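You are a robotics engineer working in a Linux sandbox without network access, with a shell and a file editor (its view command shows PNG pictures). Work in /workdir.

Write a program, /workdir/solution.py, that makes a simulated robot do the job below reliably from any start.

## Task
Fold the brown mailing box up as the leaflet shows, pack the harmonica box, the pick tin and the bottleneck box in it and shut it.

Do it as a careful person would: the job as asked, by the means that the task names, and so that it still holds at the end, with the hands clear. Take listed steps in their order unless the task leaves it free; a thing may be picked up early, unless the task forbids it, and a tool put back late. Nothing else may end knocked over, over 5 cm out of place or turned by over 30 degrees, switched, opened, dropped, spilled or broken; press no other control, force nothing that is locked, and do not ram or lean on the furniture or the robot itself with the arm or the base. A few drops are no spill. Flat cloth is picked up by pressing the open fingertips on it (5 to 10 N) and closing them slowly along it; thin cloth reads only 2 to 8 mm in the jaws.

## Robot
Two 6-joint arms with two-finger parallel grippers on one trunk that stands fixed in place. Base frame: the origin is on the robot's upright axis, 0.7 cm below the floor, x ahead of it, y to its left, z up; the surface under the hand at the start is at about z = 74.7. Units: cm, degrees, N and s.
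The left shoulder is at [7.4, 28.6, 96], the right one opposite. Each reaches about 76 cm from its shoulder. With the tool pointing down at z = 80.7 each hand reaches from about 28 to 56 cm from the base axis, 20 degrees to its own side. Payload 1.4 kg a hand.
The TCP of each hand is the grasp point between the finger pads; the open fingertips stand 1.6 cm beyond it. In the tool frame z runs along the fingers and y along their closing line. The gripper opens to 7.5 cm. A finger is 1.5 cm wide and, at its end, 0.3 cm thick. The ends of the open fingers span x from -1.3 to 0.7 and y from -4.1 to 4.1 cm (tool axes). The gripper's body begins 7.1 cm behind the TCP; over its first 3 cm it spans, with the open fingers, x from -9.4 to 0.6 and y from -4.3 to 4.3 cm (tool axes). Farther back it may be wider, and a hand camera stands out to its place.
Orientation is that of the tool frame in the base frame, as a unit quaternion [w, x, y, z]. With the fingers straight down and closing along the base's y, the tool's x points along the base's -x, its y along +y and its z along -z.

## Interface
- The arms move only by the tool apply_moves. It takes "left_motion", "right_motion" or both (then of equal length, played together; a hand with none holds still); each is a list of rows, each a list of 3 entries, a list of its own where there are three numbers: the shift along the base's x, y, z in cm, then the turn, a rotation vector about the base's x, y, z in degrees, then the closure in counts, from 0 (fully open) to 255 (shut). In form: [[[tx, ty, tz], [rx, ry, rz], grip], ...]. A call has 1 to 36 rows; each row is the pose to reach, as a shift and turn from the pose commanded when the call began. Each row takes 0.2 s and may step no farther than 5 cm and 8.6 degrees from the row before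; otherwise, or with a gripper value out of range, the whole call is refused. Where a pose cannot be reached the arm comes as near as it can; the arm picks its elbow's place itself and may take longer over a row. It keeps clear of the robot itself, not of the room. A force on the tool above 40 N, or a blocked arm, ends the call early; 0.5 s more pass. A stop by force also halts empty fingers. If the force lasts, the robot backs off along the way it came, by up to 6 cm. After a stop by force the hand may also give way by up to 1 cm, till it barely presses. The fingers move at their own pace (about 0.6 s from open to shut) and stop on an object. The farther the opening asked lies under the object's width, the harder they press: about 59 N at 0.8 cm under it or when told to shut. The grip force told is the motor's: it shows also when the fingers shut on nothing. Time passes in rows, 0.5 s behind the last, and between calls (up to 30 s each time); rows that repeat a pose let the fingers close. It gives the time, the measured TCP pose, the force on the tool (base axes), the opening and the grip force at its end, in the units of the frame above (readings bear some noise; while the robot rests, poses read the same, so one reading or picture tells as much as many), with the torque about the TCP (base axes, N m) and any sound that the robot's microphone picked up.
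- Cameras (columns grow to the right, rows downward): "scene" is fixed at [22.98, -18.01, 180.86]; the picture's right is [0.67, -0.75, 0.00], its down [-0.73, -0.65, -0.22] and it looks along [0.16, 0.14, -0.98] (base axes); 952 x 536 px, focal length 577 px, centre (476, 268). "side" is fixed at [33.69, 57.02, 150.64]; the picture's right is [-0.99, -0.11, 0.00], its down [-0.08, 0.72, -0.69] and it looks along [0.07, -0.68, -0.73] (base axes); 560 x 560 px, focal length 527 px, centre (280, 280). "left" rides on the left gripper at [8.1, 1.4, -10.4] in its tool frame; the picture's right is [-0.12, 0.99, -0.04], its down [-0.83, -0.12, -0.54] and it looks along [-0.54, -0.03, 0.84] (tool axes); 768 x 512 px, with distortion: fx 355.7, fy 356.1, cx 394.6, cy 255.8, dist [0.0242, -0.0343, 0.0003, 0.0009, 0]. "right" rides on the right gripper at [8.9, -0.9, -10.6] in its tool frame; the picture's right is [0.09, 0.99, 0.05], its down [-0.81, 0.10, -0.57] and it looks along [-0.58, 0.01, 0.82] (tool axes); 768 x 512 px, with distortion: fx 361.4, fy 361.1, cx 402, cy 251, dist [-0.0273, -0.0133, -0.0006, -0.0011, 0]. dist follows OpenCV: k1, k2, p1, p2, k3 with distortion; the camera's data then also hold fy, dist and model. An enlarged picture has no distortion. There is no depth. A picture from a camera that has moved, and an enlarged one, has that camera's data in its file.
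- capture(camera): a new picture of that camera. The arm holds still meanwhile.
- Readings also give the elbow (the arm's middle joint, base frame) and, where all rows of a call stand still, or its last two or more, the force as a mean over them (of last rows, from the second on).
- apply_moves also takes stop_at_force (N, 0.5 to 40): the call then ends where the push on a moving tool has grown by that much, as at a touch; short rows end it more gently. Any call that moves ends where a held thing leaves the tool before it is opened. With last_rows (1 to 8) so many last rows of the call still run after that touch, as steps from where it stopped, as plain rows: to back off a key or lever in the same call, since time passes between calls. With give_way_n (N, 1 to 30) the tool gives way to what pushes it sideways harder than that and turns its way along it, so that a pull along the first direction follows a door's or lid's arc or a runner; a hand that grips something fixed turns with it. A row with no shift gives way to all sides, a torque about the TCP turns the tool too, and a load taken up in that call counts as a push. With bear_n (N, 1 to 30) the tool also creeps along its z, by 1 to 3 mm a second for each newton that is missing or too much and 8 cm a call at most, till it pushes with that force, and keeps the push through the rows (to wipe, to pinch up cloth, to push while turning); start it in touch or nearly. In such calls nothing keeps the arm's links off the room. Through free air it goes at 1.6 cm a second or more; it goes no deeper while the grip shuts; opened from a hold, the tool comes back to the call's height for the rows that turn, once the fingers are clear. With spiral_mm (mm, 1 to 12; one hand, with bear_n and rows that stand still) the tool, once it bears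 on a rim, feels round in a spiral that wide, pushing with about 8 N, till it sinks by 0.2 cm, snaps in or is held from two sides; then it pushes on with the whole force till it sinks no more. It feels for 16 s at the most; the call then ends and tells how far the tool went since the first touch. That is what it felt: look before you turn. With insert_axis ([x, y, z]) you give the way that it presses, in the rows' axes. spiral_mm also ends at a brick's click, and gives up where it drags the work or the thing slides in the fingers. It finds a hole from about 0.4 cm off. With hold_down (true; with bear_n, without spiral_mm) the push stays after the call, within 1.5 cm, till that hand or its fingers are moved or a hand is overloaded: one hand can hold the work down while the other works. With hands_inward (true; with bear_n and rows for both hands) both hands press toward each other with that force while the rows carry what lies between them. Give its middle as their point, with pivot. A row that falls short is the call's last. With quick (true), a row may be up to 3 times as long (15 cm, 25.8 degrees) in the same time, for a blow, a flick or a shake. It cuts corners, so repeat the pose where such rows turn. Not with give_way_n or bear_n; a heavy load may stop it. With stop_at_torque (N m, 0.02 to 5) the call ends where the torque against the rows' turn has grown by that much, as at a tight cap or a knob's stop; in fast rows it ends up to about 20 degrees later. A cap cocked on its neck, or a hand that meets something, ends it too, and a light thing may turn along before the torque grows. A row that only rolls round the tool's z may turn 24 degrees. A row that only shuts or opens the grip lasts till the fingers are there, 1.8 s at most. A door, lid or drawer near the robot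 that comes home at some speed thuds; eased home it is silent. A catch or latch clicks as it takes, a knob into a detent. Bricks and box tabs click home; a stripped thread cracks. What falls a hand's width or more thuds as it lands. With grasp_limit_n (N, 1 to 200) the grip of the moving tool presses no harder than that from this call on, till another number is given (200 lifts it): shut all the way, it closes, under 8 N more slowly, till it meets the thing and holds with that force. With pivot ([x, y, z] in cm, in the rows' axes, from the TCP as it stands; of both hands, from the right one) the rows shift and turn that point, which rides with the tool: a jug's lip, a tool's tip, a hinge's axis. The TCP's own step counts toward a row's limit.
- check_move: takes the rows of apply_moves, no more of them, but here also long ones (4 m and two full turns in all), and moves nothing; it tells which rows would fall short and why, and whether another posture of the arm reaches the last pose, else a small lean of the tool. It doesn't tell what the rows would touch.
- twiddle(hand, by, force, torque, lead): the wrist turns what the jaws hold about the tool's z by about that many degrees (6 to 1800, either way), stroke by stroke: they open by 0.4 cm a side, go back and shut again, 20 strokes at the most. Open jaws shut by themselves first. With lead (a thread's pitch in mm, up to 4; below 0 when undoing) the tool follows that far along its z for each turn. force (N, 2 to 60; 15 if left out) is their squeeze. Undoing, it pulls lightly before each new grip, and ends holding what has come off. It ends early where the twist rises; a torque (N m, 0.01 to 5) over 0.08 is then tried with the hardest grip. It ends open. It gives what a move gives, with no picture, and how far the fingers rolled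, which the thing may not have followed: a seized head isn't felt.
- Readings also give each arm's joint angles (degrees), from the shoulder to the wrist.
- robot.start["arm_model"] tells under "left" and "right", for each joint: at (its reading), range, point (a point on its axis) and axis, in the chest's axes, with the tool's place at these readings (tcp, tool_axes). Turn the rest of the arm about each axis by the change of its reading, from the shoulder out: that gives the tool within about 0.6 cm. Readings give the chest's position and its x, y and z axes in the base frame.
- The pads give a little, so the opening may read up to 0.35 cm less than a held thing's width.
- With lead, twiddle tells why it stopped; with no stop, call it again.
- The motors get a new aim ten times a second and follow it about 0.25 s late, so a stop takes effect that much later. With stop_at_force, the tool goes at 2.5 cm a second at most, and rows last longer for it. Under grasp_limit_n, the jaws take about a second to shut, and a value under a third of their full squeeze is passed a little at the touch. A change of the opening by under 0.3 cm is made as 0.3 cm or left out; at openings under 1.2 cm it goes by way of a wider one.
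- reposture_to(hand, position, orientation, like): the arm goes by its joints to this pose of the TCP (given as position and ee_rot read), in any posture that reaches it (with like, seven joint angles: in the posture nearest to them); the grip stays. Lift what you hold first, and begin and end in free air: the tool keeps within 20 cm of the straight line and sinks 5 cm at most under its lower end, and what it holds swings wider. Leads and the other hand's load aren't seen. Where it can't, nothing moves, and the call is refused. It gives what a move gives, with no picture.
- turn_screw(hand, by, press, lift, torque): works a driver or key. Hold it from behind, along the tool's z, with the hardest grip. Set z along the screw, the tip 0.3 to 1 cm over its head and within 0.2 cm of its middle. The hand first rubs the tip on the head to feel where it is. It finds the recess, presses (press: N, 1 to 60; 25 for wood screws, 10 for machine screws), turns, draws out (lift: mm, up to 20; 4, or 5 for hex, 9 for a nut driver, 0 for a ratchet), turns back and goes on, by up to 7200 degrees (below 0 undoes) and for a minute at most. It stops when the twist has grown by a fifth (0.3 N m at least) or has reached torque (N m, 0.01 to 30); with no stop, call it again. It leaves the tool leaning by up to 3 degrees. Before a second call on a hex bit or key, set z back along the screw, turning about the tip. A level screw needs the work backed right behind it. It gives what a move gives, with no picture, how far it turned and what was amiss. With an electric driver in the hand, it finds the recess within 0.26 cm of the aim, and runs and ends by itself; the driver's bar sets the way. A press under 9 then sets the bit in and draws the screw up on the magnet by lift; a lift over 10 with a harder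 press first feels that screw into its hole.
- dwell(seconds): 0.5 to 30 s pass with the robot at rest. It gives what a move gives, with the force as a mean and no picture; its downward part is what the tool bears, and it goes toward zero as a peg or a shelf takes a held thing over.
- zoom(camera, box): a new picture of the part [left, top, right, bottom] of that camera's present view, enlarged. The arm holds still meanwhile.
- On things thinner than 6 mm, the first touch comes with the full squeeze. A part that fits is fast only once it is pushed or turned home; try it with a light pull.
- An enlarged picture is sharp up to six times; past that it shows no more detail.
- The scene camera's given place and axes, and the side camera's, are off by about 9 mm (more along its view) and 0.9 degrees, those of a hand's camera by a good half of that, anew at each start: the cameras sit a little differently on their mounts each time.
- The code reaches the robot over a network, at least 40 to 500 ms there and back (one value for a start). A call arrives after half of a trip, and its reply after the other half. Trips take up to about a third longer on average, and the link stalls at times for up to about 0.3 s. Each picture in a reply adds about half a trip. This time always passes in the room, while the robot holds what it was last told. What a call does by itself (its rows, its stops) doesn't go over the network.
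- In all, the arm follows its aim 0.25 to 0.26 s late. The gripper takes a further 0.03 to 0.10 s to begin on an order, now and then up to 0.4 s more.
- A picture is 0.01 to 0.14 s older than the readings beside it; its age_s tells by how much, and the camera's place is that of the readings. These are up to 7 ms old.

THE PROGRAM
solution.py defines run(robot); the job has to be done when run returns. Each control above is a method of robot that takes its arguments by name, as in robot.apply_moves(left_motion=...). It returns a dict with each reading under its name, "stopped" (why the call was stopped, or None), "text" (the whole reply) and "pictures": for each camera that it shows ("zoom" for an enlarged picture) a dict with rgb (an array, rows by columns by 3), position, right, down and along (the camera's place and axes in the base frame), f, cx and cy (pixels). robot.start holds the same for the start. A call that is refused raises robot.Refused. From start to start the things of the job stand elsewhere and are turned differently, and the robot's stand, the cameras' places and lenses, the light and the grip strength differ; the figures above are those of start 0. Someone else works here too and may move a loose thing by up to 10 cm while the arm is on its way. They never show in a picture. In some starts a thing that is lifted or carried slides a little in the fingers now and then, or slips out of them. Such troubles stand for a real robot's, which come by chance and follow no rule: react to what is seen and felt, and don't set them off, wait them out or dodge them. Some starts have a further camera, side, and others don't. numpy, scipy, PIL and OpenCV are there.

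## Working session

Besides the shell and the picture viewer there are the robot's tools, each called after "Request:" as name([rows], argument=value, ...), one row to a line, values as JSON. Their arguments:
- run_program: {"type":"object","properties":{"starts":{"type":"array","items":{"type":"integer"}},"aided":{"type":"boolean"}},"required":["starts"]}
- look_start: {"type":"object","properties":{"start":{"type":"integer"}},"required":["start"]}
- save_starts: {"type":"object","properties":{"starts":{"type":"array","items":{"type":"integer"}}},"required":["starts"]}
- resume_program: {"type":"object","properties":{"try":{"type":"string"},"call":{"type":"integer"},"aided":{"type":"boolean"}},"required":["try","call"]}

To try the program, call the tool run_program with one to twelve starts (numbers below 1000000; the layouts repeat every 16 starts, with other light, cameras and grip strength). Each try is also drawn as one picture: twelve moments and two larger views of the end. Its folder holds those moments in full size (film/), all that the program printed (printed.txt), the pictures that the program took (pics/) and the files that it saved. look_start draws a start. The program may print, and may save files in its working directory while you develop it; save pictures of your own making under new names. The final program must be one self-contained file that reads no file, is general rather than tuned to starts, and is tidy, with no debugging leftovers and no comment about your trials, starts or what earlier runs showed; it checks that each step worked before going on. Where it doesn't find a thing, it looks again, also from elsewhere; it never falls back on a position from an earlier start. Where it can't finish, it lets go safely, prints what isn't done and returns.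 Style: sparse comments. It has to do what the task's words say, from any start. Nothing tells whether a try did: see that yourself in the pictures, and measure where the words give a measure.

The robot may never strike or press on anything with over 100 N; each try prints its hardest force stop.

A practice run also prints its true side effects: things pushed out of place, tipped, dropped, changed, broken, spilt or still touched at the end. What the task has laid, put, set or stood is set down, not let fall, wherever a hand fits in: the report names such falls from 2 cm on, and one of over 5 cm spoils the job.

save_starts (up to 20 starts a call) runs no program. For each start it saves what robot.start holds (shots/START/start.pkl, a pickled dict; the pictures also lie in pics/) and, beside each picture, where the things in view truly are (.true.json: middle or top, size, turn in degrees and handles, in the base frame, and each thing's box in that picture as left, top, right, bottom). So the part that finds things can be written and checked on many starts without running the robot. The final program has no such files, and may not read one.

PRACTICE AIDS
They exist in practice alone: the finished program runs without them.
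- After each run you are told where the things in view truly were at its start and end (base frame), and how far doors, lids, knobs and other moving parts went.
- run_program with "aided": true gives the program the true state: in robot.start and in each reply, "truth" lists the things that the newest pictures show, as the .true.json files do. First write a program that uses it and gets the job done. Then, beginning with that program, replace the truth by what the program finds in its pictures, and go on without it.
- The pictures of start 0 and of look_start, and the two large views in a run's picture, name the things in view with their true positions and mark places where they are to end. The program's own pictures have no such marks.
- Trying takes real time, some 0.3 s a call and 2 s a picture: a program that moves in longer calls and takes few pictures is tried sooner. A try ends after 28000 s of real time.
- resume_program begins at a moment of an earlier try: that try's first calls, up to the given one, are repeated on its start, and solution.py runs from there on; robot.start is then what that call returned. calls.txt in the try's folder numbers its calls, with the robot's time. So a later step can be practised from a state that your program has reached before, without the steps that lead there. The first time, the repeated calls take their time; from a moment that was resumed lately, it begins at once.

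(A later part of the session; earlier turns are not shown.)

```bash
cd /workdir && cat src/view.py src/belief.py src/plan.py
```

```text
# ---------------------------------------------------------------- pictures

class View:
    """A picture with its camera. `shift` (turn in degrees about `pivot`, then cm) corrects the camera's place."""

    def __init__(self, pic):
        self.rgb = np.asarray(pic['rgb'])
        self.h, self.w = self.rgb.shape[:2]
        u, _, vt = np.linalg.svd(np.column_stack([pic['right'], pic['down'], pic['along']]))
        self.R0, self.p0 = u @ vt, V(*pic['position'])
        self.f = V(pic['f'], pic.get('fy') or pic['f'])
        self.c = V(pic['cx'], pic['cy']) - 0.5
        self.dist = np.zeros(5) if pic.get('dist') is None else V(*pic['dist'])
        self.pivot = self.p0
        self.free = np.ones((self.h, self.w), np.uint8)
        self.place(np.zeros(6))
        log = np.log(cv2.GaussianBlur(self.rgb.astype(np.float32), (0, 0), 0.7) + 12)
        self.tones = log @ np.float32([[1 / 3, 1.4, 0.5], [1 / 3, -1.4, 0.5], [1 / 3, 0, -1.0]])

    def place(self, shift):
        self.shift = shift
        turn = from_rotvec(shift[:3])
        self.R, self.p = turn @ self.R0, self.pivot + turn @ (self.p0 - self.pivot) + shift[3:]

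    def project(self, P):
        d = (np.asarray(P, float) - self.p) @ self.R
        z = np.maximum(d[..., 2], 0.05)
        x, y = d[..., 0] / z, d[..., 1] / z
        k1, k2, p1, p2, k3 = self.dist
        r = np.minimum(x * x + y * y, 1.1 * ((self.c / self.f) ** 2).sum())
        s = 1 + r * (k1 + r * (k2 + r * k3))
        xc, yc = np.clip(x, -2, 2), np.clip(y, -2, 2)
        return self.c + self.f * np.stack([x * s + 2 * p1 * xc * yc + p2 * (r + 2 * xc * xc),
                                           y * s + 2 * p2 * xc * yc + p1 * (r + 2 * yc * yc)], -1)

    def rays(self, uv):
        xy = cv2.undistortPoints(((np.reshape(uv, (-1, 1, 2)) - self.c) / self.f), np.eye(3), self.dist)[:, 0]
        d = np.column_stack([xy, np.ones(len(xy))]) @ self.R.T
        return d / np.linalg.norm(d, axis=1)[:, None]

    def on_level(self, uv, z):
        d = self.rays(uv)
        return self.p + d * ((z - self.p[2]) / d[:, 2:])

    def sample(self, image, uv):
        uv = uv.astype(np.float32)
        return cv2.remap(image, uv[..., 0], uv[..., 1], cv2.INTER_LINEAR, borderMode=cv2.BORDER_REPLICATE)

    def hide(self, points, margin=0.0):
        depth = (points - self.p) @ self.R[:, 2]
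        if depth.max() > 1.5:
            hull = cv2.convexHull(np.clip(self.project(points[depth > 1]), -5000, 5000).astype(np.int32))
            cv2.fillConvexPoly(self.free, hull, 0)
            cv2.polylines(self.free, [hull], True, 0, int(min(2 * margin * self.f[0] / depth.max() + 3, 400)))

    def shows(self, uv):
        u, v = np.rint(np.clip(uv[..., 0], 0, self.w - 1)).astype(int), np.rint(np.clip(uv[..., 1], 0, self.h - 1)).astype(int)
        return (u > 2) & (u < self.w - 3) & (v > 2) & (v < self.h - 3) & (self.free[v, u] > 0)


class EdgeLines:
    """For each border sample of the box in a view: the picture's edges near it, and how it moves with the unknowns."""

    def __init__(self, view, box, basis, width):
        k, P, along, out, face = box.edges(view.p)
        uv = view.project(P)
        D = np.stack([view.project(P + 0.01 * e) - uv for e in np.eye(3)], -1) / 0.01
        t = np.einsum('nij,nj->ni', D, along)
        scale = view.f[0] / np.maximum((P - view.p) @ view.R[:, 2], 1)
        keep = view.shows(uv) & (np.linalg.norm(t, axis=1) > 0.2 * scale) & ((P - view.p) @ view.R[:, 2] > 2)
        k, P, out, face, uv, D, t, scale = (a[keep] for a in (k, P, out, face, uv, D, t, scale))
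        self.k, self.uv = k, uv
        self.weight = np.minimum(np.linalg.norm(t, axis=1) / scale, 1) * np.where(EDGE_CREASE[k] > 0, 0.4, 1.0)
        t = t / np.linalg.norm(t, axis=1)[:, None]
        n = t[:, ::-1] * [1, -1]
        n = n * np.where(np.einsum('ni,nij,nj->n', n, D, out) < 0, -1, 1)[:, None]
        self.n = n
        g = np.einsum('ni,nij->nj', n, D)
        self.J = np.hstack([np.einsum('nj,njk->nk', g, box.jacobian(k, P)),
                            -np.radians(np.cross(P - view.pivot - view.shift[3:], g)), -g]) @ basis
        self.sigma = np.hypot(0.6, scale * np.where(EDGE_CREASE[k] > 0, 0.09, 0.04))
        self.spread = np.linalg.norm(self.J, axis=1) * width
        self.at, self.strength = np.zeros((len(k), 6)), np.zeros((len(k), 6))
        if not len(k):
            return
        reach = int(np.clip(np.max(2.5 * self.spread + 3 * self.sigma), 8, 90))
        steps = np.arange(-reach - 3, reach + 4)
        grid = uv[:, None] + steps[None, :, None] * n[:, None]
        side = (np.clip(0.12 * scale, 1, 2.5)[:, None] * t)[:, None]
        profile = sum(view.sample(view.tones, grid + j * side) for j in range(-2, 3)) / 5
        step = (profile[:, 4:] + profile[:, 3:-1] - profile[:, 1:-3] - profile[:, :-4]) / 2
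        size = np.linalg.norm(step, axis=2)
        cut_shows = (EDGE_CREASE[k] == 0) & (-2 * HALF_CARD * (g * face).sum(1) > 1.0)
        size[cut_shows[:, None] & (step[:, :, 0] > 0)] *= 0.15
        a, b, c = size[:, :-2], size[:, 1:-1], size[:, 2:]
        peak = (b >= a) & (b > c) & view.shows(grid[:, 3:-3])
        floor = 0.03 + 2 * np.percentile(size, 35, axis=1)[:, None]
        strength = np.where(peak, b ** 3 / (b ** 3 + floor ** 3), 0)
        at = steps[3:-3] + np.clip(0.5 * (a - c) / np.minimum(a - 2 * b + c, -1e-6), -0.5, 0.5)
        rank = strength * np.exp(-0.5 * (at / (2 * self.spread + 4 * self.sigma)[:, None]) ** 2)
        best = np.argsort(-rank, 1)[:, :6]
        self.at, self.strength = np.take_along_axis(at, best, 1), np.take_along_axis(strength, best, 1)


CLUTTER = 0.12


def settle(lines, x, x0, blurs):
    """Robust least squares on edge candidates, from blurred to sharp; unknowns are in units of their doubt."""
    J, at, strength, sigma, weight = lines.J, lines.at, lines.strength, lines.sigma, lines.weight
    for blur in blurs:
        s = np.hypot(sigma, blur)
        r = at - (J @ x)[:, None]
        like = strength * np.exp(-0.5 * (r / s[:, None]) ** 2)
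        share = like / (like.sum(1) + CLUTTER)[:, None] * (0.35 * weight / s ** 2)[:, None]
        H = (J * share.sum(1)[:, None]).T @ J + np.eye(len(x))
        x = x + np.linalg.solve(H, J.T @ (share * r).sum(1) - (x - x0))
    like = (strength * np.exp(-0.5 * ((at - (J @ x)[:, None]) / s[:, None]) ** 2)).max(1)
    return x, H, like, 0.35 * weight @ np.log(1 + like / CLUTTER) - 0.5 * (x - x0) @ (x - x0)


class Fit:
    """Fits the box and the camera's shift to a view's edges; they are `mean` + `basis` @ x, with x of spread 1."""

    def __init__(self, view, mean, basis):
        rng = np.random.default_rng(0)
        self.x = np.zeros(basis.shape[1])
        for width, starts in ((1.0, 12), (0.5, 6), (0.2, 3), (0.05, 1), (0.0, 1)):
            self.put(view, mean + basis @ self.x)
            lines = EdgeLines(view, self.box, basis, width)
            blurs = [lines.spread * b for b in (0.7, 0.5, 0.35, 0.35, 0.25, 0.18, 0.12, 0.08, 0.05, 0.05)]
            runs = [settle(lines, rng.normal(size=len(self.x)) * width * 0.8 * (j > 1), -self.x,
                           blurs[(0, 5, 2)[min(j, 2)]:]) for j in range(starts)]
            step, self.H, like, self.score = max(runs, key=lambda r: r[3])
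            self.x = self.x + step
        self.put(view, mean + basis @ self.x)
        cut = lines.weight * (EDGE_CREASE[lines.k] == 0)
        self.support = float(cut @ like / (cut.sum() + 1e-6))
        self.good = self.support > 0.35 and cut @ like > 15

    def put(self, view, values):
        self.box = Box(zip(KEYS, values))
        view.place(values[len(KEYS):])


class Belief:
    """A Kalman estimate of the box, of both arms' errors and of where the cameras truly sit."""

    def __init__(self):
        mount, stand = np.r_[[0.4] * 3, [0.4] * 3], np.r_[[1.0] * 3, [0.9] * 3]
        parts = {'box': (0, np.full(len(KEYS), 0.1)), 'left arm': (ARM_ERROR, ARM_DOUBT), 'right arm': (ARM_ERROR, ARM_DOUBT),
                 'left': (0, mount), 'right': (0, mount), 'scene': (0, stand), 'side': (0, stand)}
        ends = np.cumsum([len(doubt) for _, doubt in parts.values()])
        self.part = {name: slice(end - len(parts[name][1]), end) for name, end in zip(parts, ends)}
        self.x = np.concatenate([mean + 0 * doubt for mean, doubt in parts.values()])
        self.C = np.diag(np.concatenate([doubt for _, doubt in parts.values()]) ** 2)

    @property
    def box(self):
        return Box(zip(KEYS, self.x))

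    def doubt(self, key):
        return np.sqrt(self.C.diagonal()[KEYS.index(key)])

    def expect(self, key, value, doubt):
        i = KEYS.index(key)
        self.C[i, :] = self.C[:, i] = 0
        self.x[i], self.C[i, i] = value, doubt ** 2

    def loosen(self, keys, doubt):
        for i in map(KEYS.index, keys):
            self.C[i, i] += doubt ** 2

    def measure(self, A, values, noise):
        gain = self.C @ A.T @ np.linalg.inv(A @ self.C @ A.T + noise ** 2 * np.eye(len(A)))
        self.x += gain @ (values - A @ self.x)
        self.C -= gain @ A @ self.C

    def tie(self, key, other):
        rows = np.eye(len(self.x))
        self.measure(rows[[KEYS.index(key)]] - rows[KEYS.index(other)], 0, 0.05)

    def prior(self, view):
        """Mean and basis of the box and the view's shift, and how the whole estimate follows them."""
        M = np.vstack([np.eye(len(self.x))[self.part['box']], view.terms])
        cov = M @ self.C @ M.T
        cov[-6:, -6:] += view.scatter
        basis = np.linalg.cholesky(cov + 1e-8 * np.eye(len(cov)))
        return M @ self.x, basis, np.linalg.solve(basis, M @ self.C).T

    def absorb(self, view):
        mean, basis, follow = self.prior(view)
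        fit = Fit(view, mean, basis)
        if fit.good:
            self.x += follow @ fit.x
            self.C -= follow @ (np.eye(len(mean)) - np.linalg.inv(fit.H)) @ follow.T
        view.place((mean + basis @ fit.x * fit.good)[len(KEYS):])
        return fit

    def weigh(self, views, guesses):
        """Takes in views under the guess that explains them best. A guess is its odds and {key: (value, doubt)}."""
        outcomes = []
        for odds, guess in guesses:
            belief = copy.deepcopy(self)
            for key, (value, doubt) in guess.items():
                belief.expect(key, value, doubt)
            fits = [belief.absorb(view) for view in views]
            outcomes.append((odds + sum(fit.score for fit in fits), belief, fits))
        _, best, fits = max(outcomes, key=lambda outcome: outcome[0])
        self.x[:], self.C = best.x, best.C
        return fits


# ---------------------------------------------------------------- planning

TIP_BALLS, FINGER_BALLS = 12, 52
HOLD = force(-12 * EZ)
FAIR = 0.25
Option = collections.namedtuple('Option', 'score cost stroke arm grip hold')
Stage = collections.namedtuple('Stage', 'T opening angles floor press', defaults=({}, np.eye(4), 0))


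def lean(degrees):
    return turned(-EX, degrees)


def spot(out, up, inward=0.0):
    """A hand's frame beside a crease, with the jaws across it and leaning `inward`."""
    return shifted(0, out, -up) @ lean(inward)


def on_flap(angle, radius):
    """The frame of a hand that holds a flap by its faces, `radius` from the crease."""
    return lean(angle - 90) @ shifted(z=-radius)


def grips(places, tilts, cost):
    """Ways to set the hand in a frame: along its x, tilted about the closing line, either way round."""
    ways = list(itertools.product(places, tilts, (0, 180)))
    return (np.array([shifted(x) @ turned(EY, tilt) @ turned(EZ, flip) for x, tilt, flip in ways]),
            np.array([cost(x, tilt) for x, tilt, _ in ways]))


def pokes():
    """Ways to point shut fingers at a spot from above."""
    tilts = [(0, 0)] + list(itertools.product((20, 38), range(0, 360, 45)))
    Rs = np.array([rot(EZ, way) @ rot(EX, tilt) @ rot(EZ, roll) @ DOWN for tilt, way in tilts for roll in range(0, 360, 45)])
    return pose(R=Rs)


def gap(balls, others):
    (P, r), (Q, s) = balls, others
    Q, s = Q.reshape(-1, 3), np.broadcast_to(s, Q.shape[:-1]).ravel()
    return ((cdist(P.reshape(-1, 3), Q) - s).min(1).reshape(P.shape[:-1]) - r).min(-1)


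def hand_at(arm, T, opening):
    balls = hand_balls(opening, arm.camera)
    return moved(T, balls[:, :3]), balls[:, 3]


def nearest(distances, held):
    """The least of these distances; the fingers may touch what is `held`."""
    for name in distances.keys() & held:
        distances[name][..., :FINGER_BALLS] = np.inf
    return np.min(list(distances.values()), 0)


def room(balls, box, floor=None, held=()):
    """How far balls are from the table and the box. In the blank's frame, if the floor's pose in it is given."""
    P, r = balls
    distances = box.distances(P, floor)
    distances['table'] = P[..., 2] - (box['z'] if floor is None else 0)
    return (nearest(distances, held) - r)[..., TIP_BALLS if held else 0:].min(-1)


class Stroke:
    """A hand's work on the box: its stages in the frame `base`, the grips to choose from and the panels it touches."""

    def __init__(self, base, stages, ways, held, back_off=4.0, helper=None):
        self.base, self.stages, (self.grips, self.costs) = base, stages, ways
        self.held, self.back_off, self.helper = held, back_off, helper
        first = base @ stages[0].T @ self.grips @ shifted(z=-back_off)
        self.poses = np.stack([first] + [stage.floor @ base @ stage.T @ self.grips for stage in stages], 1)
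        self.rooms = self.only = None

    def room(self, arm, box):
        if self.rooms is None:
            self.rooms = np.min([room(hand_at(arm, self.poses[:, i], stage.opening), box.but(stage.angles), stage.floor, self.held)
                                 for i, stage in enumerate(self.stages[:1] + self.stages)], 0)
        return 0.5 + self.rooms


class Planner(Rig):
    """Scores are in cm of clearance, or the like of it; 1 is ample and 0 is none."""

    def clear_of_things(self, balls, held=()):
        P, r = balls
        distances = {name: prism.distance(P) for name, prism in self.things.items()}
        return (nearest({**distances, 'far': 0 * P[..., 0] + 30}, held) - r).min(-1)

    def scores(self, arm, stroke, box):
        poses = box.T @ stroke.poses
        scores = np.minimum(arm.ease(poses).min(1), 1)
        if scores.max() <= 0:
            return scores
        limits = [scores, stroke.room(arm, box)]
        for i, stage in enumerate(stroke.stages, 1):
            hand = hand_at(arm, poses[:, i], stage.opening)
            limits += [self.clear_of_things(hand, stroke.held) / 1.5]
            if stage.press:
                limits += [arm.ease(Posture(arm.side, poses[:, i]).pushing(force(-stage.press * EZ))),
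                           -self.table.beside(hand[0][:, :TIP_BALLS]).max(1) / 2]
        if self.other(arm).holding:
            limits += [(gap(self.bulk(arm, poses), self.bulk(self.other(arm), self.other(arm).holding.on(box))).min(1) - 1) / 4]
        return np.min(limits, 0)

    def bulk(self, arm, T=None):
        return arm.bulk(Posture(arm.side, arm.pose if T is None else T))

    def way_cost(self, arm, T):
        return np.abs(Posture(arm.side, T).q - Posture(arm.side, arm.pose).q).max(-1) / 1000

    def options(self, stroke, box):
        """The best grips for a stroke; where it needs a helper, each with the best hold of the other hand."""
        for arm in [arm for arm in self.arms if not arm.holding and stroke.only in (None, arm)]:
            scores = self.scores(arm, stroke, box)
            costs = stroke.costs + self.way_cost(arm, box.T @ stroke.poses[:, 0])
            best = [i for i in np.argsort(costs - scores) if scores[i] > 0]
            if best and not stroke.helper:
                yield Option(scores[best[0]], costs[best[0]], stroke, arm, stroke.grips[best[0]], None)
            elif best:
                holds, poses, hold_scores, hold_costs = self.holds(self.other(arm), stroke, box)
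                helper, radii = self.bulk(self.other(arm), box.T @ poses)
                for i in best[::len(best) // 20 + 1]:
                    worker = self.bulk(arm, box.T @ stroke.poses[i])[0].reshape(poses.shape[1], -1, len(radii), 3)
                    apart = np.min([gap((helper[:, k], radii), (balls, radii)) for k, balls in enumerate(worker)], 0)
                    both = np.minimum(np.minimum(hold_scores, scores[i]), (apart - 1) / 4)
                    j = np.argmax(both - hold_costs - (both <= 0))
                    yield Option(both[j], hold_costs[j] + costs[i], stroke, arm, stroke.grips[i], holds[j])

    def choose(self, strokes, box):
        options = [option for stroke in strokes for option in self.options(stroke, box) if option.score > 0]
        return max(options, key=lambda o: o.score - o.cost - (o.score < FAIR), default=Option(0, 0, None, None, None, None))

    def holds(self, arm, stroke, box):
        """The ways in which `arm` can steady the box: grips, poses, scores and costs. By default shut fingers press on it."""
        if isinstance(stroke.helper, Stroke):
            ways = stroke.helper
            return ways.grips, ways.poses, self.scores(arm, ways, box), ways.costs + self.way_cost(arm, box.T @ ways.poses[:, 0])
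        states = [box.but(stage.angles) for stage in stroke.stages[::-2]]
        points = block((-5.5, 0, 5.5), (-5.5, 0, 6.5), [0.3])
        for name, ys in (('lid', (17, 24)), ('front', [-12])):
            if name in stroke.helper and all(abs(state[n]) < 4 for state in states for n in lineage(name)):
                points += block((-4.5, 4.5), ys, [0.3])
        poses = np.concatenate(np.array([pose(p) for p in points])[:, None] @ pokes())
        scores = np.minimum(arm.ease(Posture(arm.side, box.T @ poses).pushing(HOLD)), arm.ease(box.T @ poses @ shifted(z=-4)))
        keep = np.argsort(-scores)[:max((scores > 0).sum(), 1)]
        poses, scores = poses[keep], np.minimum(scores[keep], 1)
        for state in states:
            scores = np.minimum(scores, room(hand_at(arm, poses, 0), state, np.eye(4), ['floor']) * 1.5)
        stays = np.abs(box.T @ poses - arm.aim).max((1, 2)) < 1
        stays &= self.way_cost(arm, box.T @ poses) < 0.008
        return poses, poses[:, None], scores, self.way_cost(arm, box.T @ poses) + 0.5 * (1 + poses[:, 2, 2]) + 0.2 * ~stays

    def places(self):
        """The poses that the box can be slid to, those first where both hands reach all round it."""
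        box = self.box
        here = V(box['x'], box['y'], box['yaw'])
        goals = np.array(block(range(26, 51, 2), range(-21, 43, 3), here[2] + np.arange(-60, 61, 10)))
        ways = here + (goals - here) * V(0, 0.25, 0.5, 0.75, 1)[:, None, None]
        T = pose(ways * [1, 1, 0] + box['z'] * EZ, from_rotvec(ways.reshape(-1, 3) * EZ).reshape(5, -1, 3, 3))
        outline = moved(T, box.outline())
        clear = self.clear_of_things((outline, 0))
        free = (clear[1:] > np.minimum(clear[0] - 0.1, 1)).all(0) & (clear[-1] > 1) & (np.abs(outline[-1, ..., 0] - 39) < 24).all(1)
        free &= (self.table.beside(moved(T[-1], np.array(block((-4, 4), (-13, 14), [0]) + [(0, 29, 0)]))) < 0).all(1)
        for arm in [arm for arm in self.arms if arm.holding]:
            free &= (arm.ease(T[1:] @ inv(box.T) @ arm.holding.on(box)) > FAIR).all(0)
        off = np.column_stack([goals[:, 0] - 40, goals[:, 1] + 5 * cosd(goals[:, 2]), wrap(goals[:, 2], 180) / 4])
        order = np.argsort(norm(off, axis=1) + 0.4 * norm((goals - here) / [1, 1, 3], axis=1))
        return [box.but(dict(zip(('x', 'y', 'yaw'), goals[i]))) for i in order if free[i]]

    def place_for(self, strokes, score):
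        """Where the box should lie for one of these strokes, or None if no place beats this score."""
        best = None
        for rank, box in enumerate(self.places()):
            there = self.choose(strokes, box).score
            if there > score + 0.05:
                best, score = box, there
            if best and score > max(0.75 - rank / 400, 0.35):
                break
        return best

    def route(self, arm, goal, opening, load=None):
        """Poses on a clear way to `goal`, or None. `load` is what the hand holds, as balls in its frame."""
        def blend(at):
            return np.maximum(1 - np.abs(at[:, None] - np.arange(4)), 0)
        ends, box, rng = np.array([arm.aim, goal]), self.box, np.random.default_rng(0)
        q = Posture(arm.side, ends).q
        shares = np.r_[np.linspace(0, 1, 8, False), np.linspace(1, 2, 26, False), np.linspace(2, 3, 9)]
        seeds = Posture(arm.side, np.array([[shifted(z=max(box['z'] + height - T[2, 3], 0)) @ T for T in ends]
                                            for height in (0, 7, 12, 18, 26, 34)])).q
        for scatter, count, slack in ((0, 1, 0.1), (10, 6, 0.3), (25, 12, 0.4), (10, 8, 0.5), (20, 12, 0.7), (6, 8, 1.0)):
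            vias = np.concatenate([seeds + (k > 0) * scatter * rng.normal(size=seeds.shape) * V(1, 0.5, 0.5, 1, 1, 2) for k in range(count)])
            knots = np.array([[q[0], *pair, q[1]] for pair in np.clip(vias, [-140, -60, 48, -77, -75, -108], [140, 100, 160, 77, 75, 108])])
            T = hand_pose(arm.side, blend(shares) @ knots)
            hand, bulk = hand_at(arm, T, max(opening, arm.opening)), self.bulk(arm, T)
            parts = [hand, (bulk[0][..., 4:, :], bulk[1][4:])] + ([(moved(T, load[0]), load[1])] if load else [])
            clear = np.min([np.minimum(room(part, box), self.clear_of_things(part)) for part in parts]
                           + [6 * arm.ease(T), gap(bulk, self.bulk(self.other(arm))) - 1.5], 0)
            turn = np.degrees(norm(np.diff(T[..., :3, :3], axis=1), axis=(2, 3)) / 1.414)
            rows = np.cumsum(np.maximum(norm(np.diff(T[..., :3, 3], axis=1), axis=2) / 3.8, turn / 7.2), 1)
            rows = np.pad(rows, ((0, 0), (1, 0)))
            needed = np.minimum(np.minimum(clear[:, :1] + 0.5 * rows, clear[:, -1:] + 0.5 * (rows[:, -1:] - rows)) - 0.4, 2.0)
            short = np.maximum(needed - clear, 0).max(1)
            ranks = np.argsort(rows[:, -1] + 40 * short)
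            i, seeds = ranks[0], knots[ranks[:6], 1:3] if scatter else seeds
            if short[i] < slack:
                return [*hand_pose(arm.side, blend(np.interp(steps(0, rows[i, -1], 1), rows[i], shares)[1:-1]) @ knots[i]), goal]
        return None

    def travel(self, arm, goal, opening=None, load=None):
        opening = arm.wanted_opening if opening is None else opening
        self.let_up(arm)
        way = self.route(arm, goal, opening, load)
        if way is None or gap(self.bulk(arm, goal), self.bulk(self.other(arm))) < 2:
            self.park(self.other(arm))
            way = self.route(arm, goal, opening, load)
        if way is None or not self.move(arm, [(T, opening) for T in way], step=4.4, turn=8):
            raise Mishap('the %s hand found no clear way' % arm.name)
        self.regain(arm)

    def park(self, arm):
        if arm.holding:
            return
        self.let_up(arm)
        goal = pose((17, 54 * arm.side, 99), rot(EZ, 50 * arm.side) @ DOWN)
        if norm(goal - arm.aim) > 1:
            self.move(arm, [(T,) for T in self.route(arm, goal, arm.opening) or [arm.aim]], step=4.4, turn=8)

    def let_up(self, arm):
        """Takes a hand off the blank that it has been steadying."""
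        if arm.push.any():
            self.move(arm, [(None, None, NO_PUSH), (arm.aim @ shifted(z=-4),)])

    def steady(self, arm, hold):
        T = self.box.T @ hold
        if not (arm.push.any() and self.way_cost(arm, T) < 0.008 and norm(T - arm.aim) < 2):
            self.travel(arm, T @ shifted(z=-4), 0)
            self.move(arm, [(T @ shifted(z=-1),), (T,), (None, None, HOLD)], step=1.5)
```

```bash
cd /workdir && cat src/job.py
```

```text
# ---------------------------------------------------------------- folding

WALL, LID = PANELS['front'].reach, PANELS['lid'].reach
PRESS = 26
BROKEN, RAISED = 7, 38


def kept(angle):
    """The angle that a crease springs back to."""
    return 0.59 * angle


def flap_of(name, tilt):
    """A flap's length and the ways to set a hand across its crease."""
    span = 6 if 'side' in name else 4
    return PANELS[name].reach, grips(steps(-span, span, 2), np.linspace(-tilt, tilt, 5), lambda x, t: abs(x) / 50 + abs(t) / tilt / 3)


def ear_grips(crease):
    up = np.sign(crease[2, 0])
    return grips([0.85 * up], up * np.arange(-135, -44, 15), lambda x, t: abs(abs(t) - 90) / 150)


def closing(angle, length=LID):
    """A finger behind the lid when that stands at this angle from the table. Past upright the other one backs the box."""
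    back = min(angle - np.interp(angle, [20, 60], [0, 10]), 90)
    tilt, opening = np.interp(angle, [20, 100], [-45, -35]), np.interp(angle, [100, 120], [0, 7.4])
    bite = np.interp(angle, [50, 100, 125], [2, 5.5, 8.6]) if angle < 125 else length + np.interp(angle, [150, 157], [5, 5.8]) / cosd(angle)
    along = max(angle, 104 + tilt)
    out, up = WALL * heading(back) + length * heading(angle) - bite * heading(along) + 0.2 * heading(angle - 90)
    return Stage(spot(out, up, tilt) @ shifted(y=opening / 2), opening, {'back': back, 'lid': angle - back})


def tucking(angle, flap):
    """Fingertips on the lid's flap, seen from the front crease."""
    out, up = V(-18.3, WALL + HALF_CARD) + LID * heading(180 - angle) + 2.8 * heading(187 - angle - flap)
    return spot(out, up, -30)


FRONT_PANELS = lineage('inner') + ['front ear+', 'front ear-']
FRONT_GRIP = spot(-0.33, 1.8)
WALL_GRIP = spot(-0.33, 3.4)
WALL_STOP = spot(0.2, 3.8, -40) @ shifted(y=-1.2)


class Work:
    """A hand set for a stroke."""

    def __init__(self, rig, stroke, arm, grip):
        self.rig, self.stroke, self.arm, self.grip = rig, stroke, arm, grip
        self.helper = self.held = None

    @property
    def base(self):
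        return self.rig.box.T @ self.stroke.base

    def at(self, T):
        return self.base @ T @ self.grip

    @property
    def before(self):
        return self.at(self.stroke.stages[0].T) @ shifted(z=-self.stroke.back_off)

    @property
    def now(self):
        return inv(self.base) @ self.arm.pose @ inv(self.grip)

    @property
    def height(self):
        return -self.now[2, 3]

    def on(self, box):
        """Where a hand that holds the box is when the box lies so."""
        return box.frames()['floor'] @ self.held

    def push(self, out, up, lever=(0, 0, 0)):
        R = self.base[:3, :3]
        return force(R @ V(0, out, -up), R @ lever)

    def arrive(self):
        self.rig.travel(self.arm, self.before, self.stroke.stages[0].opening)

    def follow(self, path, **options):
        if not self.rig.move(self.arm, path, **options):
            raise Mishap('the %s hand was stopped' % self.arm.name)

    def move(self, path, **options):
        self.follow([(None if w[0] is None else self.at(w[0]), *w[1:]) for w in path], **options)

    def go(self, T=None, opening=None, push=None, **options):
        self.move([(T, opening, push)], **options)

    def leave(self, opening):
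        self.go(None, opening, NO_PUSH)
        self.rig.go(self.arm, self.arm.aim @ shifted(z=-self.stroke.back_off), step=2)


class Folder(Finder):
    locked = False

    @property
    def holder(self):
        return self.left.holding or self.right.holding

    def begin(self, *strokes):
        """Slides the box to where one of these strokes can be made, if need be, and sets a hand for it."""
        option = self.choose(strokes, self.box)
        for _ in range(3):
            goal = option.score < FAIR and self.walls() and self.place_for(strokes, option.score)
            if not goal:
                break
            self.carry(goal)
            option = self.choose(strokes, self.box)
        return self.set_hands(option)

    def set_hands(self, option):
        """Brings a hand before its stroke, and the other to the box if the stroke needs that."""
        _, _, stroke, arm, grip, hold = option
        if arm is None:
            raise Trouble('no hand reaches')
        work, planned = Work(self, stroke, arm, grip), self.box.T
        work.arrive()
        if isinstance(stroke.helper, Stroke):
            work.helper = Work(self, stroke.helper, self.other(arm), hold)
            work.helper.arrive()
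            self.look([work.helper.arm.name])
        elif not stroke.helper:
            self.park(self.other(arm))
        if self.look([arm.name]) < 0.45:
            self.review(arm)
        if norm(between(planned, self.box.T) / [4, 4, 4, 1, 1, 1]) > 2:
            raise Mishap('the box has moved')
        if hold is not None and not work.helper:
            self.steady(self.other(arm), hold)
        self.home_in(arm, work.before)
        return work

    def break_crease(self, name):
        """One fingertip pins the blank while the other catches the flap's edge, and the hand rolls over the first."""
        def rolled(angle, width):
            return spot(reach - width, 0.3, angle) @ shifted(y=width / 2 - angle / 120)
        reach, ways = flap_of(name, 15)
        astride = Stage(spot(reach / 2 - 0.4, HALF_CARD, -3), reach + 2.2, press=PRESS)
        work = self.begin(Stroke(self.box.crease(name), [astride, Stage(rolled(32, 6), 6, {name: 38}, press=PRESS)],
                                 ways, [name], 1.6))
        work.move([(astride.T,), (None, None, work.push(0, -PRESS))], step=1)
        work.go(shifted(y=0.2) @ astride.T, reach - 1, rest=1, grasp_limit_n=14)
        width = work.arm.opening
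        here = shifted(*(work.now - rolled(0, width))[:2, 3])
        work.move([(here @ rolled(a, width), None, work.push(0, -PRESS, -lean(a)[:3, 1] * width / 2)) for a in steps(0, 34, 6)], rest=3)
        work.leave(FULL_OPENING)
        self.review(work.arm, {name: 12})

    def stand_up(self, name, angle):
        """Shuts the jaws on a slightly raised flap, which stands it up, and leans it on to `angle`."""
        reach, ways = flap_of(name, 30)
        edge = reach * cosd(self.box[name])
        down = spot(edge + 0.7, 0, -3) @ shifted(y=-3.5)
        work = self.begin(Stroke(self.box.crease(name), [Stage(down, 7, press=8), Stage(on_flap(angle, 2.5), 0.3, {name: angle})],
                                 ways, [name], 3.5))
        work.move([(down, None, work.push(0, -4)), (spot(edge / 2, 0, -3), edge, work.push(0, -7))], step=1, grasp_limit_n=55)
        path = [(spot(np.interp(w, [0, 3], [0.5, 2.8]), np.interp(w, [0, 3], [1.6, 0])), w * (w > 1.2)) for w in steps(edge, 0, 0.45)]
        work.move(path)
        work.go(spot(0, 2.0), 0, work.push(0, -2), rest=4)
        radius = work.height
        path = [(on_flap(a, radius),) for a in steps(90, angle, 7)]
        work.move(path, rest=3)
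        work.move(path[::-1])
        edge = reach * cosd(kept(angle))
        work.go(spot(edge / 2, radius), edge + 2.5)
        work.leave(edge + 2.5)
        self.review(work.arm, {name: kept(angle)}, 1.5)

    def overbend(self, name, angle):
        """One fingertip pins the blank while the other shuts and draws a raised flap far past upright."""
        def bending(a):
            tilt = min((a - start) * 0.8, 34, (187 - a) * 0.8)
            width = (pin * cosd(tilt) + reach * cosd(a - tilt) + HALF_CARD if a < 90 + tilt
                     else (pin * sind(a) + HALF_CARD * (1 + cosd(a))) / sind(a - tilt))
            return Stage(spot(-pin, HALF_CARD, tilt) @ shifted(y=width / 2), width, {name: a}, press=24)

        def pressing(stage):
            return stage.T, stage.opening, work.push(-3, -stage.press, -stage.T[:3, 1] * stage.opening / 2)
        reach, ways = flap_of(name, 20)
        start = self.box[name]
        pin = min(7.2 - reach * cosd(start), reach + 0.9, 3.6 if name == 'top' else 6)
        down = Stage(spot(reach * cosd(start) + 0.9, HALF_CARD) @ shifted(y=-3.75), FULL_OPENING)
        work = self.begin(Stroke(self.box.crease(name), [down] + [bending(a) for a in steps(start, angle, 40)], ways, [name], 6))
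        work.move([(shifted(z=-0.5) @ down.T,), (spot(3.75 - pin, 0.6),)], step=1.5)
        path = [pressing(bending(a)) for a in steps(start, angle, 8)]
        work.move(path, step=1, rest=5, grasp_limit_n=30)
        self.hold()
        work.move(path[:len(path) // 4:-1], step=1)
        work.go(shifted(y=0.7) @ bending(start + 20).T, FULL_OPENING, NO_PUSH)
        work.leave(FULL_OPENING)
        self.review(work.arm, {name: kept(angle)})

    def walls(self):
        return [name for name in ('side+', 'side-', 'front') if self.box[name] > (80 if name == 'front' else RAISED)]

    def wall_holds(self, floors, bends=None):
        """The strokes that take a wall and go with the floor through these places, which bend creases by `bends`."""
        box, strokes = self.box, []
        for name in self.walls():
            edge, grip = WALL * cosd(box[name]), FRONT_GRIP if name == 'front' else on_flap(88, 1.8)
            stages = [Stage(spot(edge / 2 + grip[1, 3], 1.6), abs(edge) + 3)]
            stages += [Stage(grip, 1 if bends else 4, bend, floor) for floor, bend in zip(floors, bends or itertools.repeat({}))]
            ways = grips((-6.9, -5, -2.6, 0, 2.6, 5, 6.9), range(-54, 55, 9), lambda x, t: abs(t) / 200)
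            strokes += [Stroke(box.crease(name), stages, ways, FRONT_PANELS if name == 'front' else [name], 5.5)]
        return strokes

    def take(self, work):
        """The hand takes a wall by its faces and keeps it."""
        work.go(work.stroke.stages[0].T, step=1.5)
        work.go(work.stroke.stages[1].T, 0, grasp_limit_n=55, rest=4)
        work.held = work.stroke.base @ shifted(z=1.8 - work.height) @ work.stroke.stages[1].T @ work.grip
        work.arm.holding = work
        return work

    def release(self, work, expected=()):
        work.arm.holding = None
        work.leave(4.5)
        self.review(work.arm, expected, 1.5)

    def rock(self, work, name, first, last):
        """Tips the held box over a crease, which the table then bends."""
        work.follow([(self.box.T @ PANELS[name].bent(-tip) @ work.held, None, force(-min(tip / 4, 4) * EZ))
                     for tip in steps(first, last, 5)], rest=2)

    def carry(self, goal):
        """Slides the box to where `goal` has it, or as far as one hold allows."""
        holder, part = self.holder, 1
        for part in () if holder else (1, 0.7, 0.45, 0.25):
            option = self.choose(self.wall_holds([inv(self.box.T) @ self.box.toward(goal, u * part).T for u in (0, 0.5, 1)]), self.box)
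            if option.score > FAIR:
                break
        work = holder or self.take(self.set_hands(option))
        self.park(self.other(work.arm))
        work.follow([(work.on(self.box.toward(goal, u * part)),) for u in (0.25, 0.5, 0.75, 1)], step=1.5, turn=3)
        self.belief.x[:4] = list(self.box.toward(goal, part).values())[:4]
        if holder:
            self.review(work.arm, slid=1.5)
        else:
            self.release(work)

    def fold_ear(self, name, angle):
        start, side = self.box[name], PANELS[name].parent
        base = self.box.but({side: 88}).crease(name)
        around = Stage(shifted(z=3.6 * cosd(self.box[side])) @ on_flap(start, 4.3), 4)
        stages = [Stage(on_flap(a, 4.3), 0.3, {name: a, side: 88}) for a in np.linspace(start, angle, 6)]
        work = self.begin(Stroke(base, [around] + stages, ear_grips(base), [name], 4, NAMES))
        work.go(around.T, step=1.5)
        work.go(None, 0, grasp_limit_n=20)
        work.move([(on_flap(a, 4.3),) for a in steps(start, angle, 7)], rest=5)
        self.hold()
        work.move([(on_flap(a, 4.3),) for a in steps(angle, kept(angle), 7)])
        work.leave(3)
        self.review(work.arm, {name: kept(angle)}, 0.3)

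    def tipping(self, name):
        tips = (0, 20, 38, 55)
        return self.wall_holds([PANELS[name].bent(-tip) for tip in tips], [{name: tip} for tip in tips])

    def lift_front(self):
        work = self.take(self.begin(*self.tipping('front')))
        self.rock(work, 'front', 0, 55)
        self.hold()
        self.rock(work, 'front', 55, 0)
        self.release(work, {'front': 25})

    def roll_front(self):
        """The back of a finger lifts the front wall and tips the inner wall over the ears; the jaws press it home."""
        def lifting(front):
            tilt, bite = min(front / 2 - 55, 0), np.interp(front, [50, 90], [2.0, 1.5])
            out, up = 10.65 * heading(front) - bite * heading(max(front, 104 + tilt))
            return Stage(spot(out + 0.2, up, tilt), 0, {'front': front})

        def rolling(angle):
            front = np.interp(angle, [135, 160], [90, 76])
            out, up = WALL * heading(front) + V(-0.3, 0.1) + 3.9 * heading(angle)
            opening = np.interp(angle, [95, 150, 185, 205], [0, 2.1, 2.1, 0.6]) - 3.9 * min(cosd(angle), 0)
            T = spot(out, up, np.interp(angle, [90, 150], [-10, 0])) @ shifted(y=opening / 2)
            return Stage(T, opening, dict(front=front, top=(angle - front) / 2, inner=(angle - front) / 2))
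        rise = [lifting(a) for a in steps(self.box['front'], 90, 12)]
        start = rise[0]._replace(T=shifted(y=1.4) @ rise[0].T)
        shut = Stage(spot(-0.33, 0.8), 1, dict(front=90, top=90, inner=90))
        work = self.begin(Stroke(self.box.crease('front'), [start] + rise[1::2] + [rolling(a) for a in steps(100, 225, 25)] + [shut],
                                 grips((-1.5, 0, 1.5), range(-30, 31, 10), lambda x, t: abs(x) / 20 + abs(t) / 100),
                                 lineage('inner'), 4, ['floor']))
        work.go(start.T)
        work.move([(s.T, 0, work.push(*2 * heading(s.angles['front'] + 90))) for s in rise], step=1.2)
        for angle in steps(105, 210, 15):
            work.go(*rolling(angle)[:2], work.push(*5 * heading(np.interp(angle, [90, 150, 230], [200, 270, 290]))), step=1.2)
        self.locked = any(self.seat_tabs(work) for _ in range(3))
        work.leave(2.5)
        self.review(work.arm, dict.fromkeys(lineage('inner') + lineage('front ear+') + lineage('front ear-'), 89), 0.5)

    def seat_tabs(self, work):
        """Squeezes the double wall at its foot, then bears down on it with an easing grip till the tabs click."""
        for _ in range(4):
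            if work.height > 1.8:
                work.go(spot(-1, work.height - 0.2), 2.6, work.push(0, -4))
                work.go(spot(-1.3, max(work.height - 2.2, 1.0)), 3.2, step=0.8)
        work.go(spot(-0.33, 1.3), 0, work.push(0, -2), step=0.4, rest=6, grasp_limit_n=55)
        clicks = self.clicks
        if 0.55 < work.arm.opening < 1.15:
            work.go(spot(-0.33, work.height), 0, work.push(0, -28), rest=3)
            for squeeze in (24, 20, 17, 14):
                if self.clicks == clicks and work.height > 0.7:
                    work.go(rest=4, grasp_limit_n=squeeze)
            work.go(None, 0, NO_PUSH)
        work.move([(None, 2), (spot(-0.33, 2.5),)])
        return self.clicks > clicks

    def take_for_lid(self):
        """The hand on the front's side takes the box, which leaves the lid to the other."""
        strokes = self.tipping('back')
        for stroke in strokes:
            stroke.costs = stroke.costs + (stroke.poses[:, -1] @ V(0, 0, -15, 1))[:, 1] / 30
            stroke.only = self.left if cosd(self.box['yaw']) < 0 else self.right
        return self.take(self.begin(*strokes))

    def lift_back(self):
        holder = self.holder or self.take_for_lid()
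        self.rock(holder, 'back', 0, 55)
        self.hold()
        self.rock(holder, 'back', 55, 0)
        self.review(holder.arm, {'back': 20})

    def push_lid(self, angles, length, helper=None):
        """Sets a finger behind the lid, ready to push it through these angles from the table."""
        pushes = [closing(angle, length) for angle in angles]
        pushes[0] = pushes[0]._replace(T=shifted(0, 1.5, 0.8) @ pushes[0].T)
        ways = grips((-1.5, 0, 1.5), range(-40, 41, 10), lambda x, t: abs(x) / 20 + abs(t) / 100)
        return self.begin(Stroke(self.box.crease('back'), pushes, ways, ['lid', 'flap'], 3, helper))

    def raise_back(self):
        start, length = self.box['back'] + self.box['lid'], LID + PANELS['flap'].reach
        work = self.push_lid(steps(start, 98, 18), length)
        work.move([(work.stroke.stages[0].T,)] + [(closing(a, length).T,) for a in steps(start, 98, 5)], step=2)
        self.hold()
        work.move([(closing(a, length).T,) for a in steps(98, 28, 5)], step=2)
        work.leave(0)
        self.review(work.arm, {'back': 38, 'lid': 0})

    def lay_lid(self, tip):
        """Tips the held box back so that the lid lies on the table, or with `tip` 0 sets it upright again."""
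        holder = self.holder or self.take_for_lid()
        self.rock(holder, 'back', self.box['tip'], tip)
        self.belief.expect('tip', tip, 0.01)
        self.review(self.other(holder.arm), {'tip': tip, 'back': tip, 'lid': 0} if tip else {'back': 20, 'lid': 0})

    def shut(self):
        """The wings go in by themselves; the flap, whose spring holds the lid, is tucked in by the second hand."""
        start, flap = self.box['back'] + self.box['lid'], self.box['flap']
        angles = [*np.linspace(start, 115, 5), 148, 156, 158, 169]
        poses = [WALL_GRIP] * 5 + [WALL_STOP, shifted(z=-2) @ tucking(156, flap), tucking(158, flap), tucking(169, 99)]
        holds = [Stage(T, 2.6 * (angle < 150), closing(angle).angles) for T, angle in zip(poses, angles)]
        ways = grips((-3, -1.5, 0, 1.5, 3), range(-40, 41, 10), lambda x, t: abs(x) / 20 + abs(t) / 100)
        work = self.push_lid(angles, LID, Stroke(self.box.crease('front'), holds, ways, FRONT_PANELS + ['flap', 'lid']))
        helper = work.helper
        helper.move([(WALL_GRIP,), (None, 0, HOLD / 3)], step=1.5, rest=3, grasp_limit_n=30)
        work.move([(work.stroke.stages[0].T,)] + [closing(a)[:2] for a in steps(start, 115, 4)], step=2)
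        helper.move([(None, 0, NO_PUSH), (shifted(y=-0.7) @ WALL_GRIP, 2.4), (WALL_STOP,)])
        work.move([closing(a)[:2] for a in steps(115, 150, 4)])
        helper.move([(WALL_STOP @ shifted(z=-2.5),), (spot(6, 6.5, -30), 0)], step=1.5)
        work.move([closing(a)[:2] for a in steps(150, 157, 4)])
        self.home_in(work.arm, work.at(closing(157).T))
        helper.move([(spot(4, 13, -30),), (poses[-3],)])
        self.home_in(helper.arm, helper.at(poses[-3]))
        helper.move([(tucking(162, flap),)], step=0.7)
        helper.move([(tucking(160, a), 0, helper.push(-4 * (a - flap) / (102 - flap), -1)) for a in steps(flap + 10, 102, 8)], step=0.7)
        helper.go(tucking(170, 100), step=0.7)
        work.go(closing(173).T)
        helper.go(spot(3, 7.5, -30), 0, NO_PUSH)
        work.go(closing(180).T, None, work.push(0, -14), rest=4)
        self.hold()
        work.leave(None)
        self.review(work.arm, {'back': 90, 'lid': 90, 'flap': 88}, 1.5)
```

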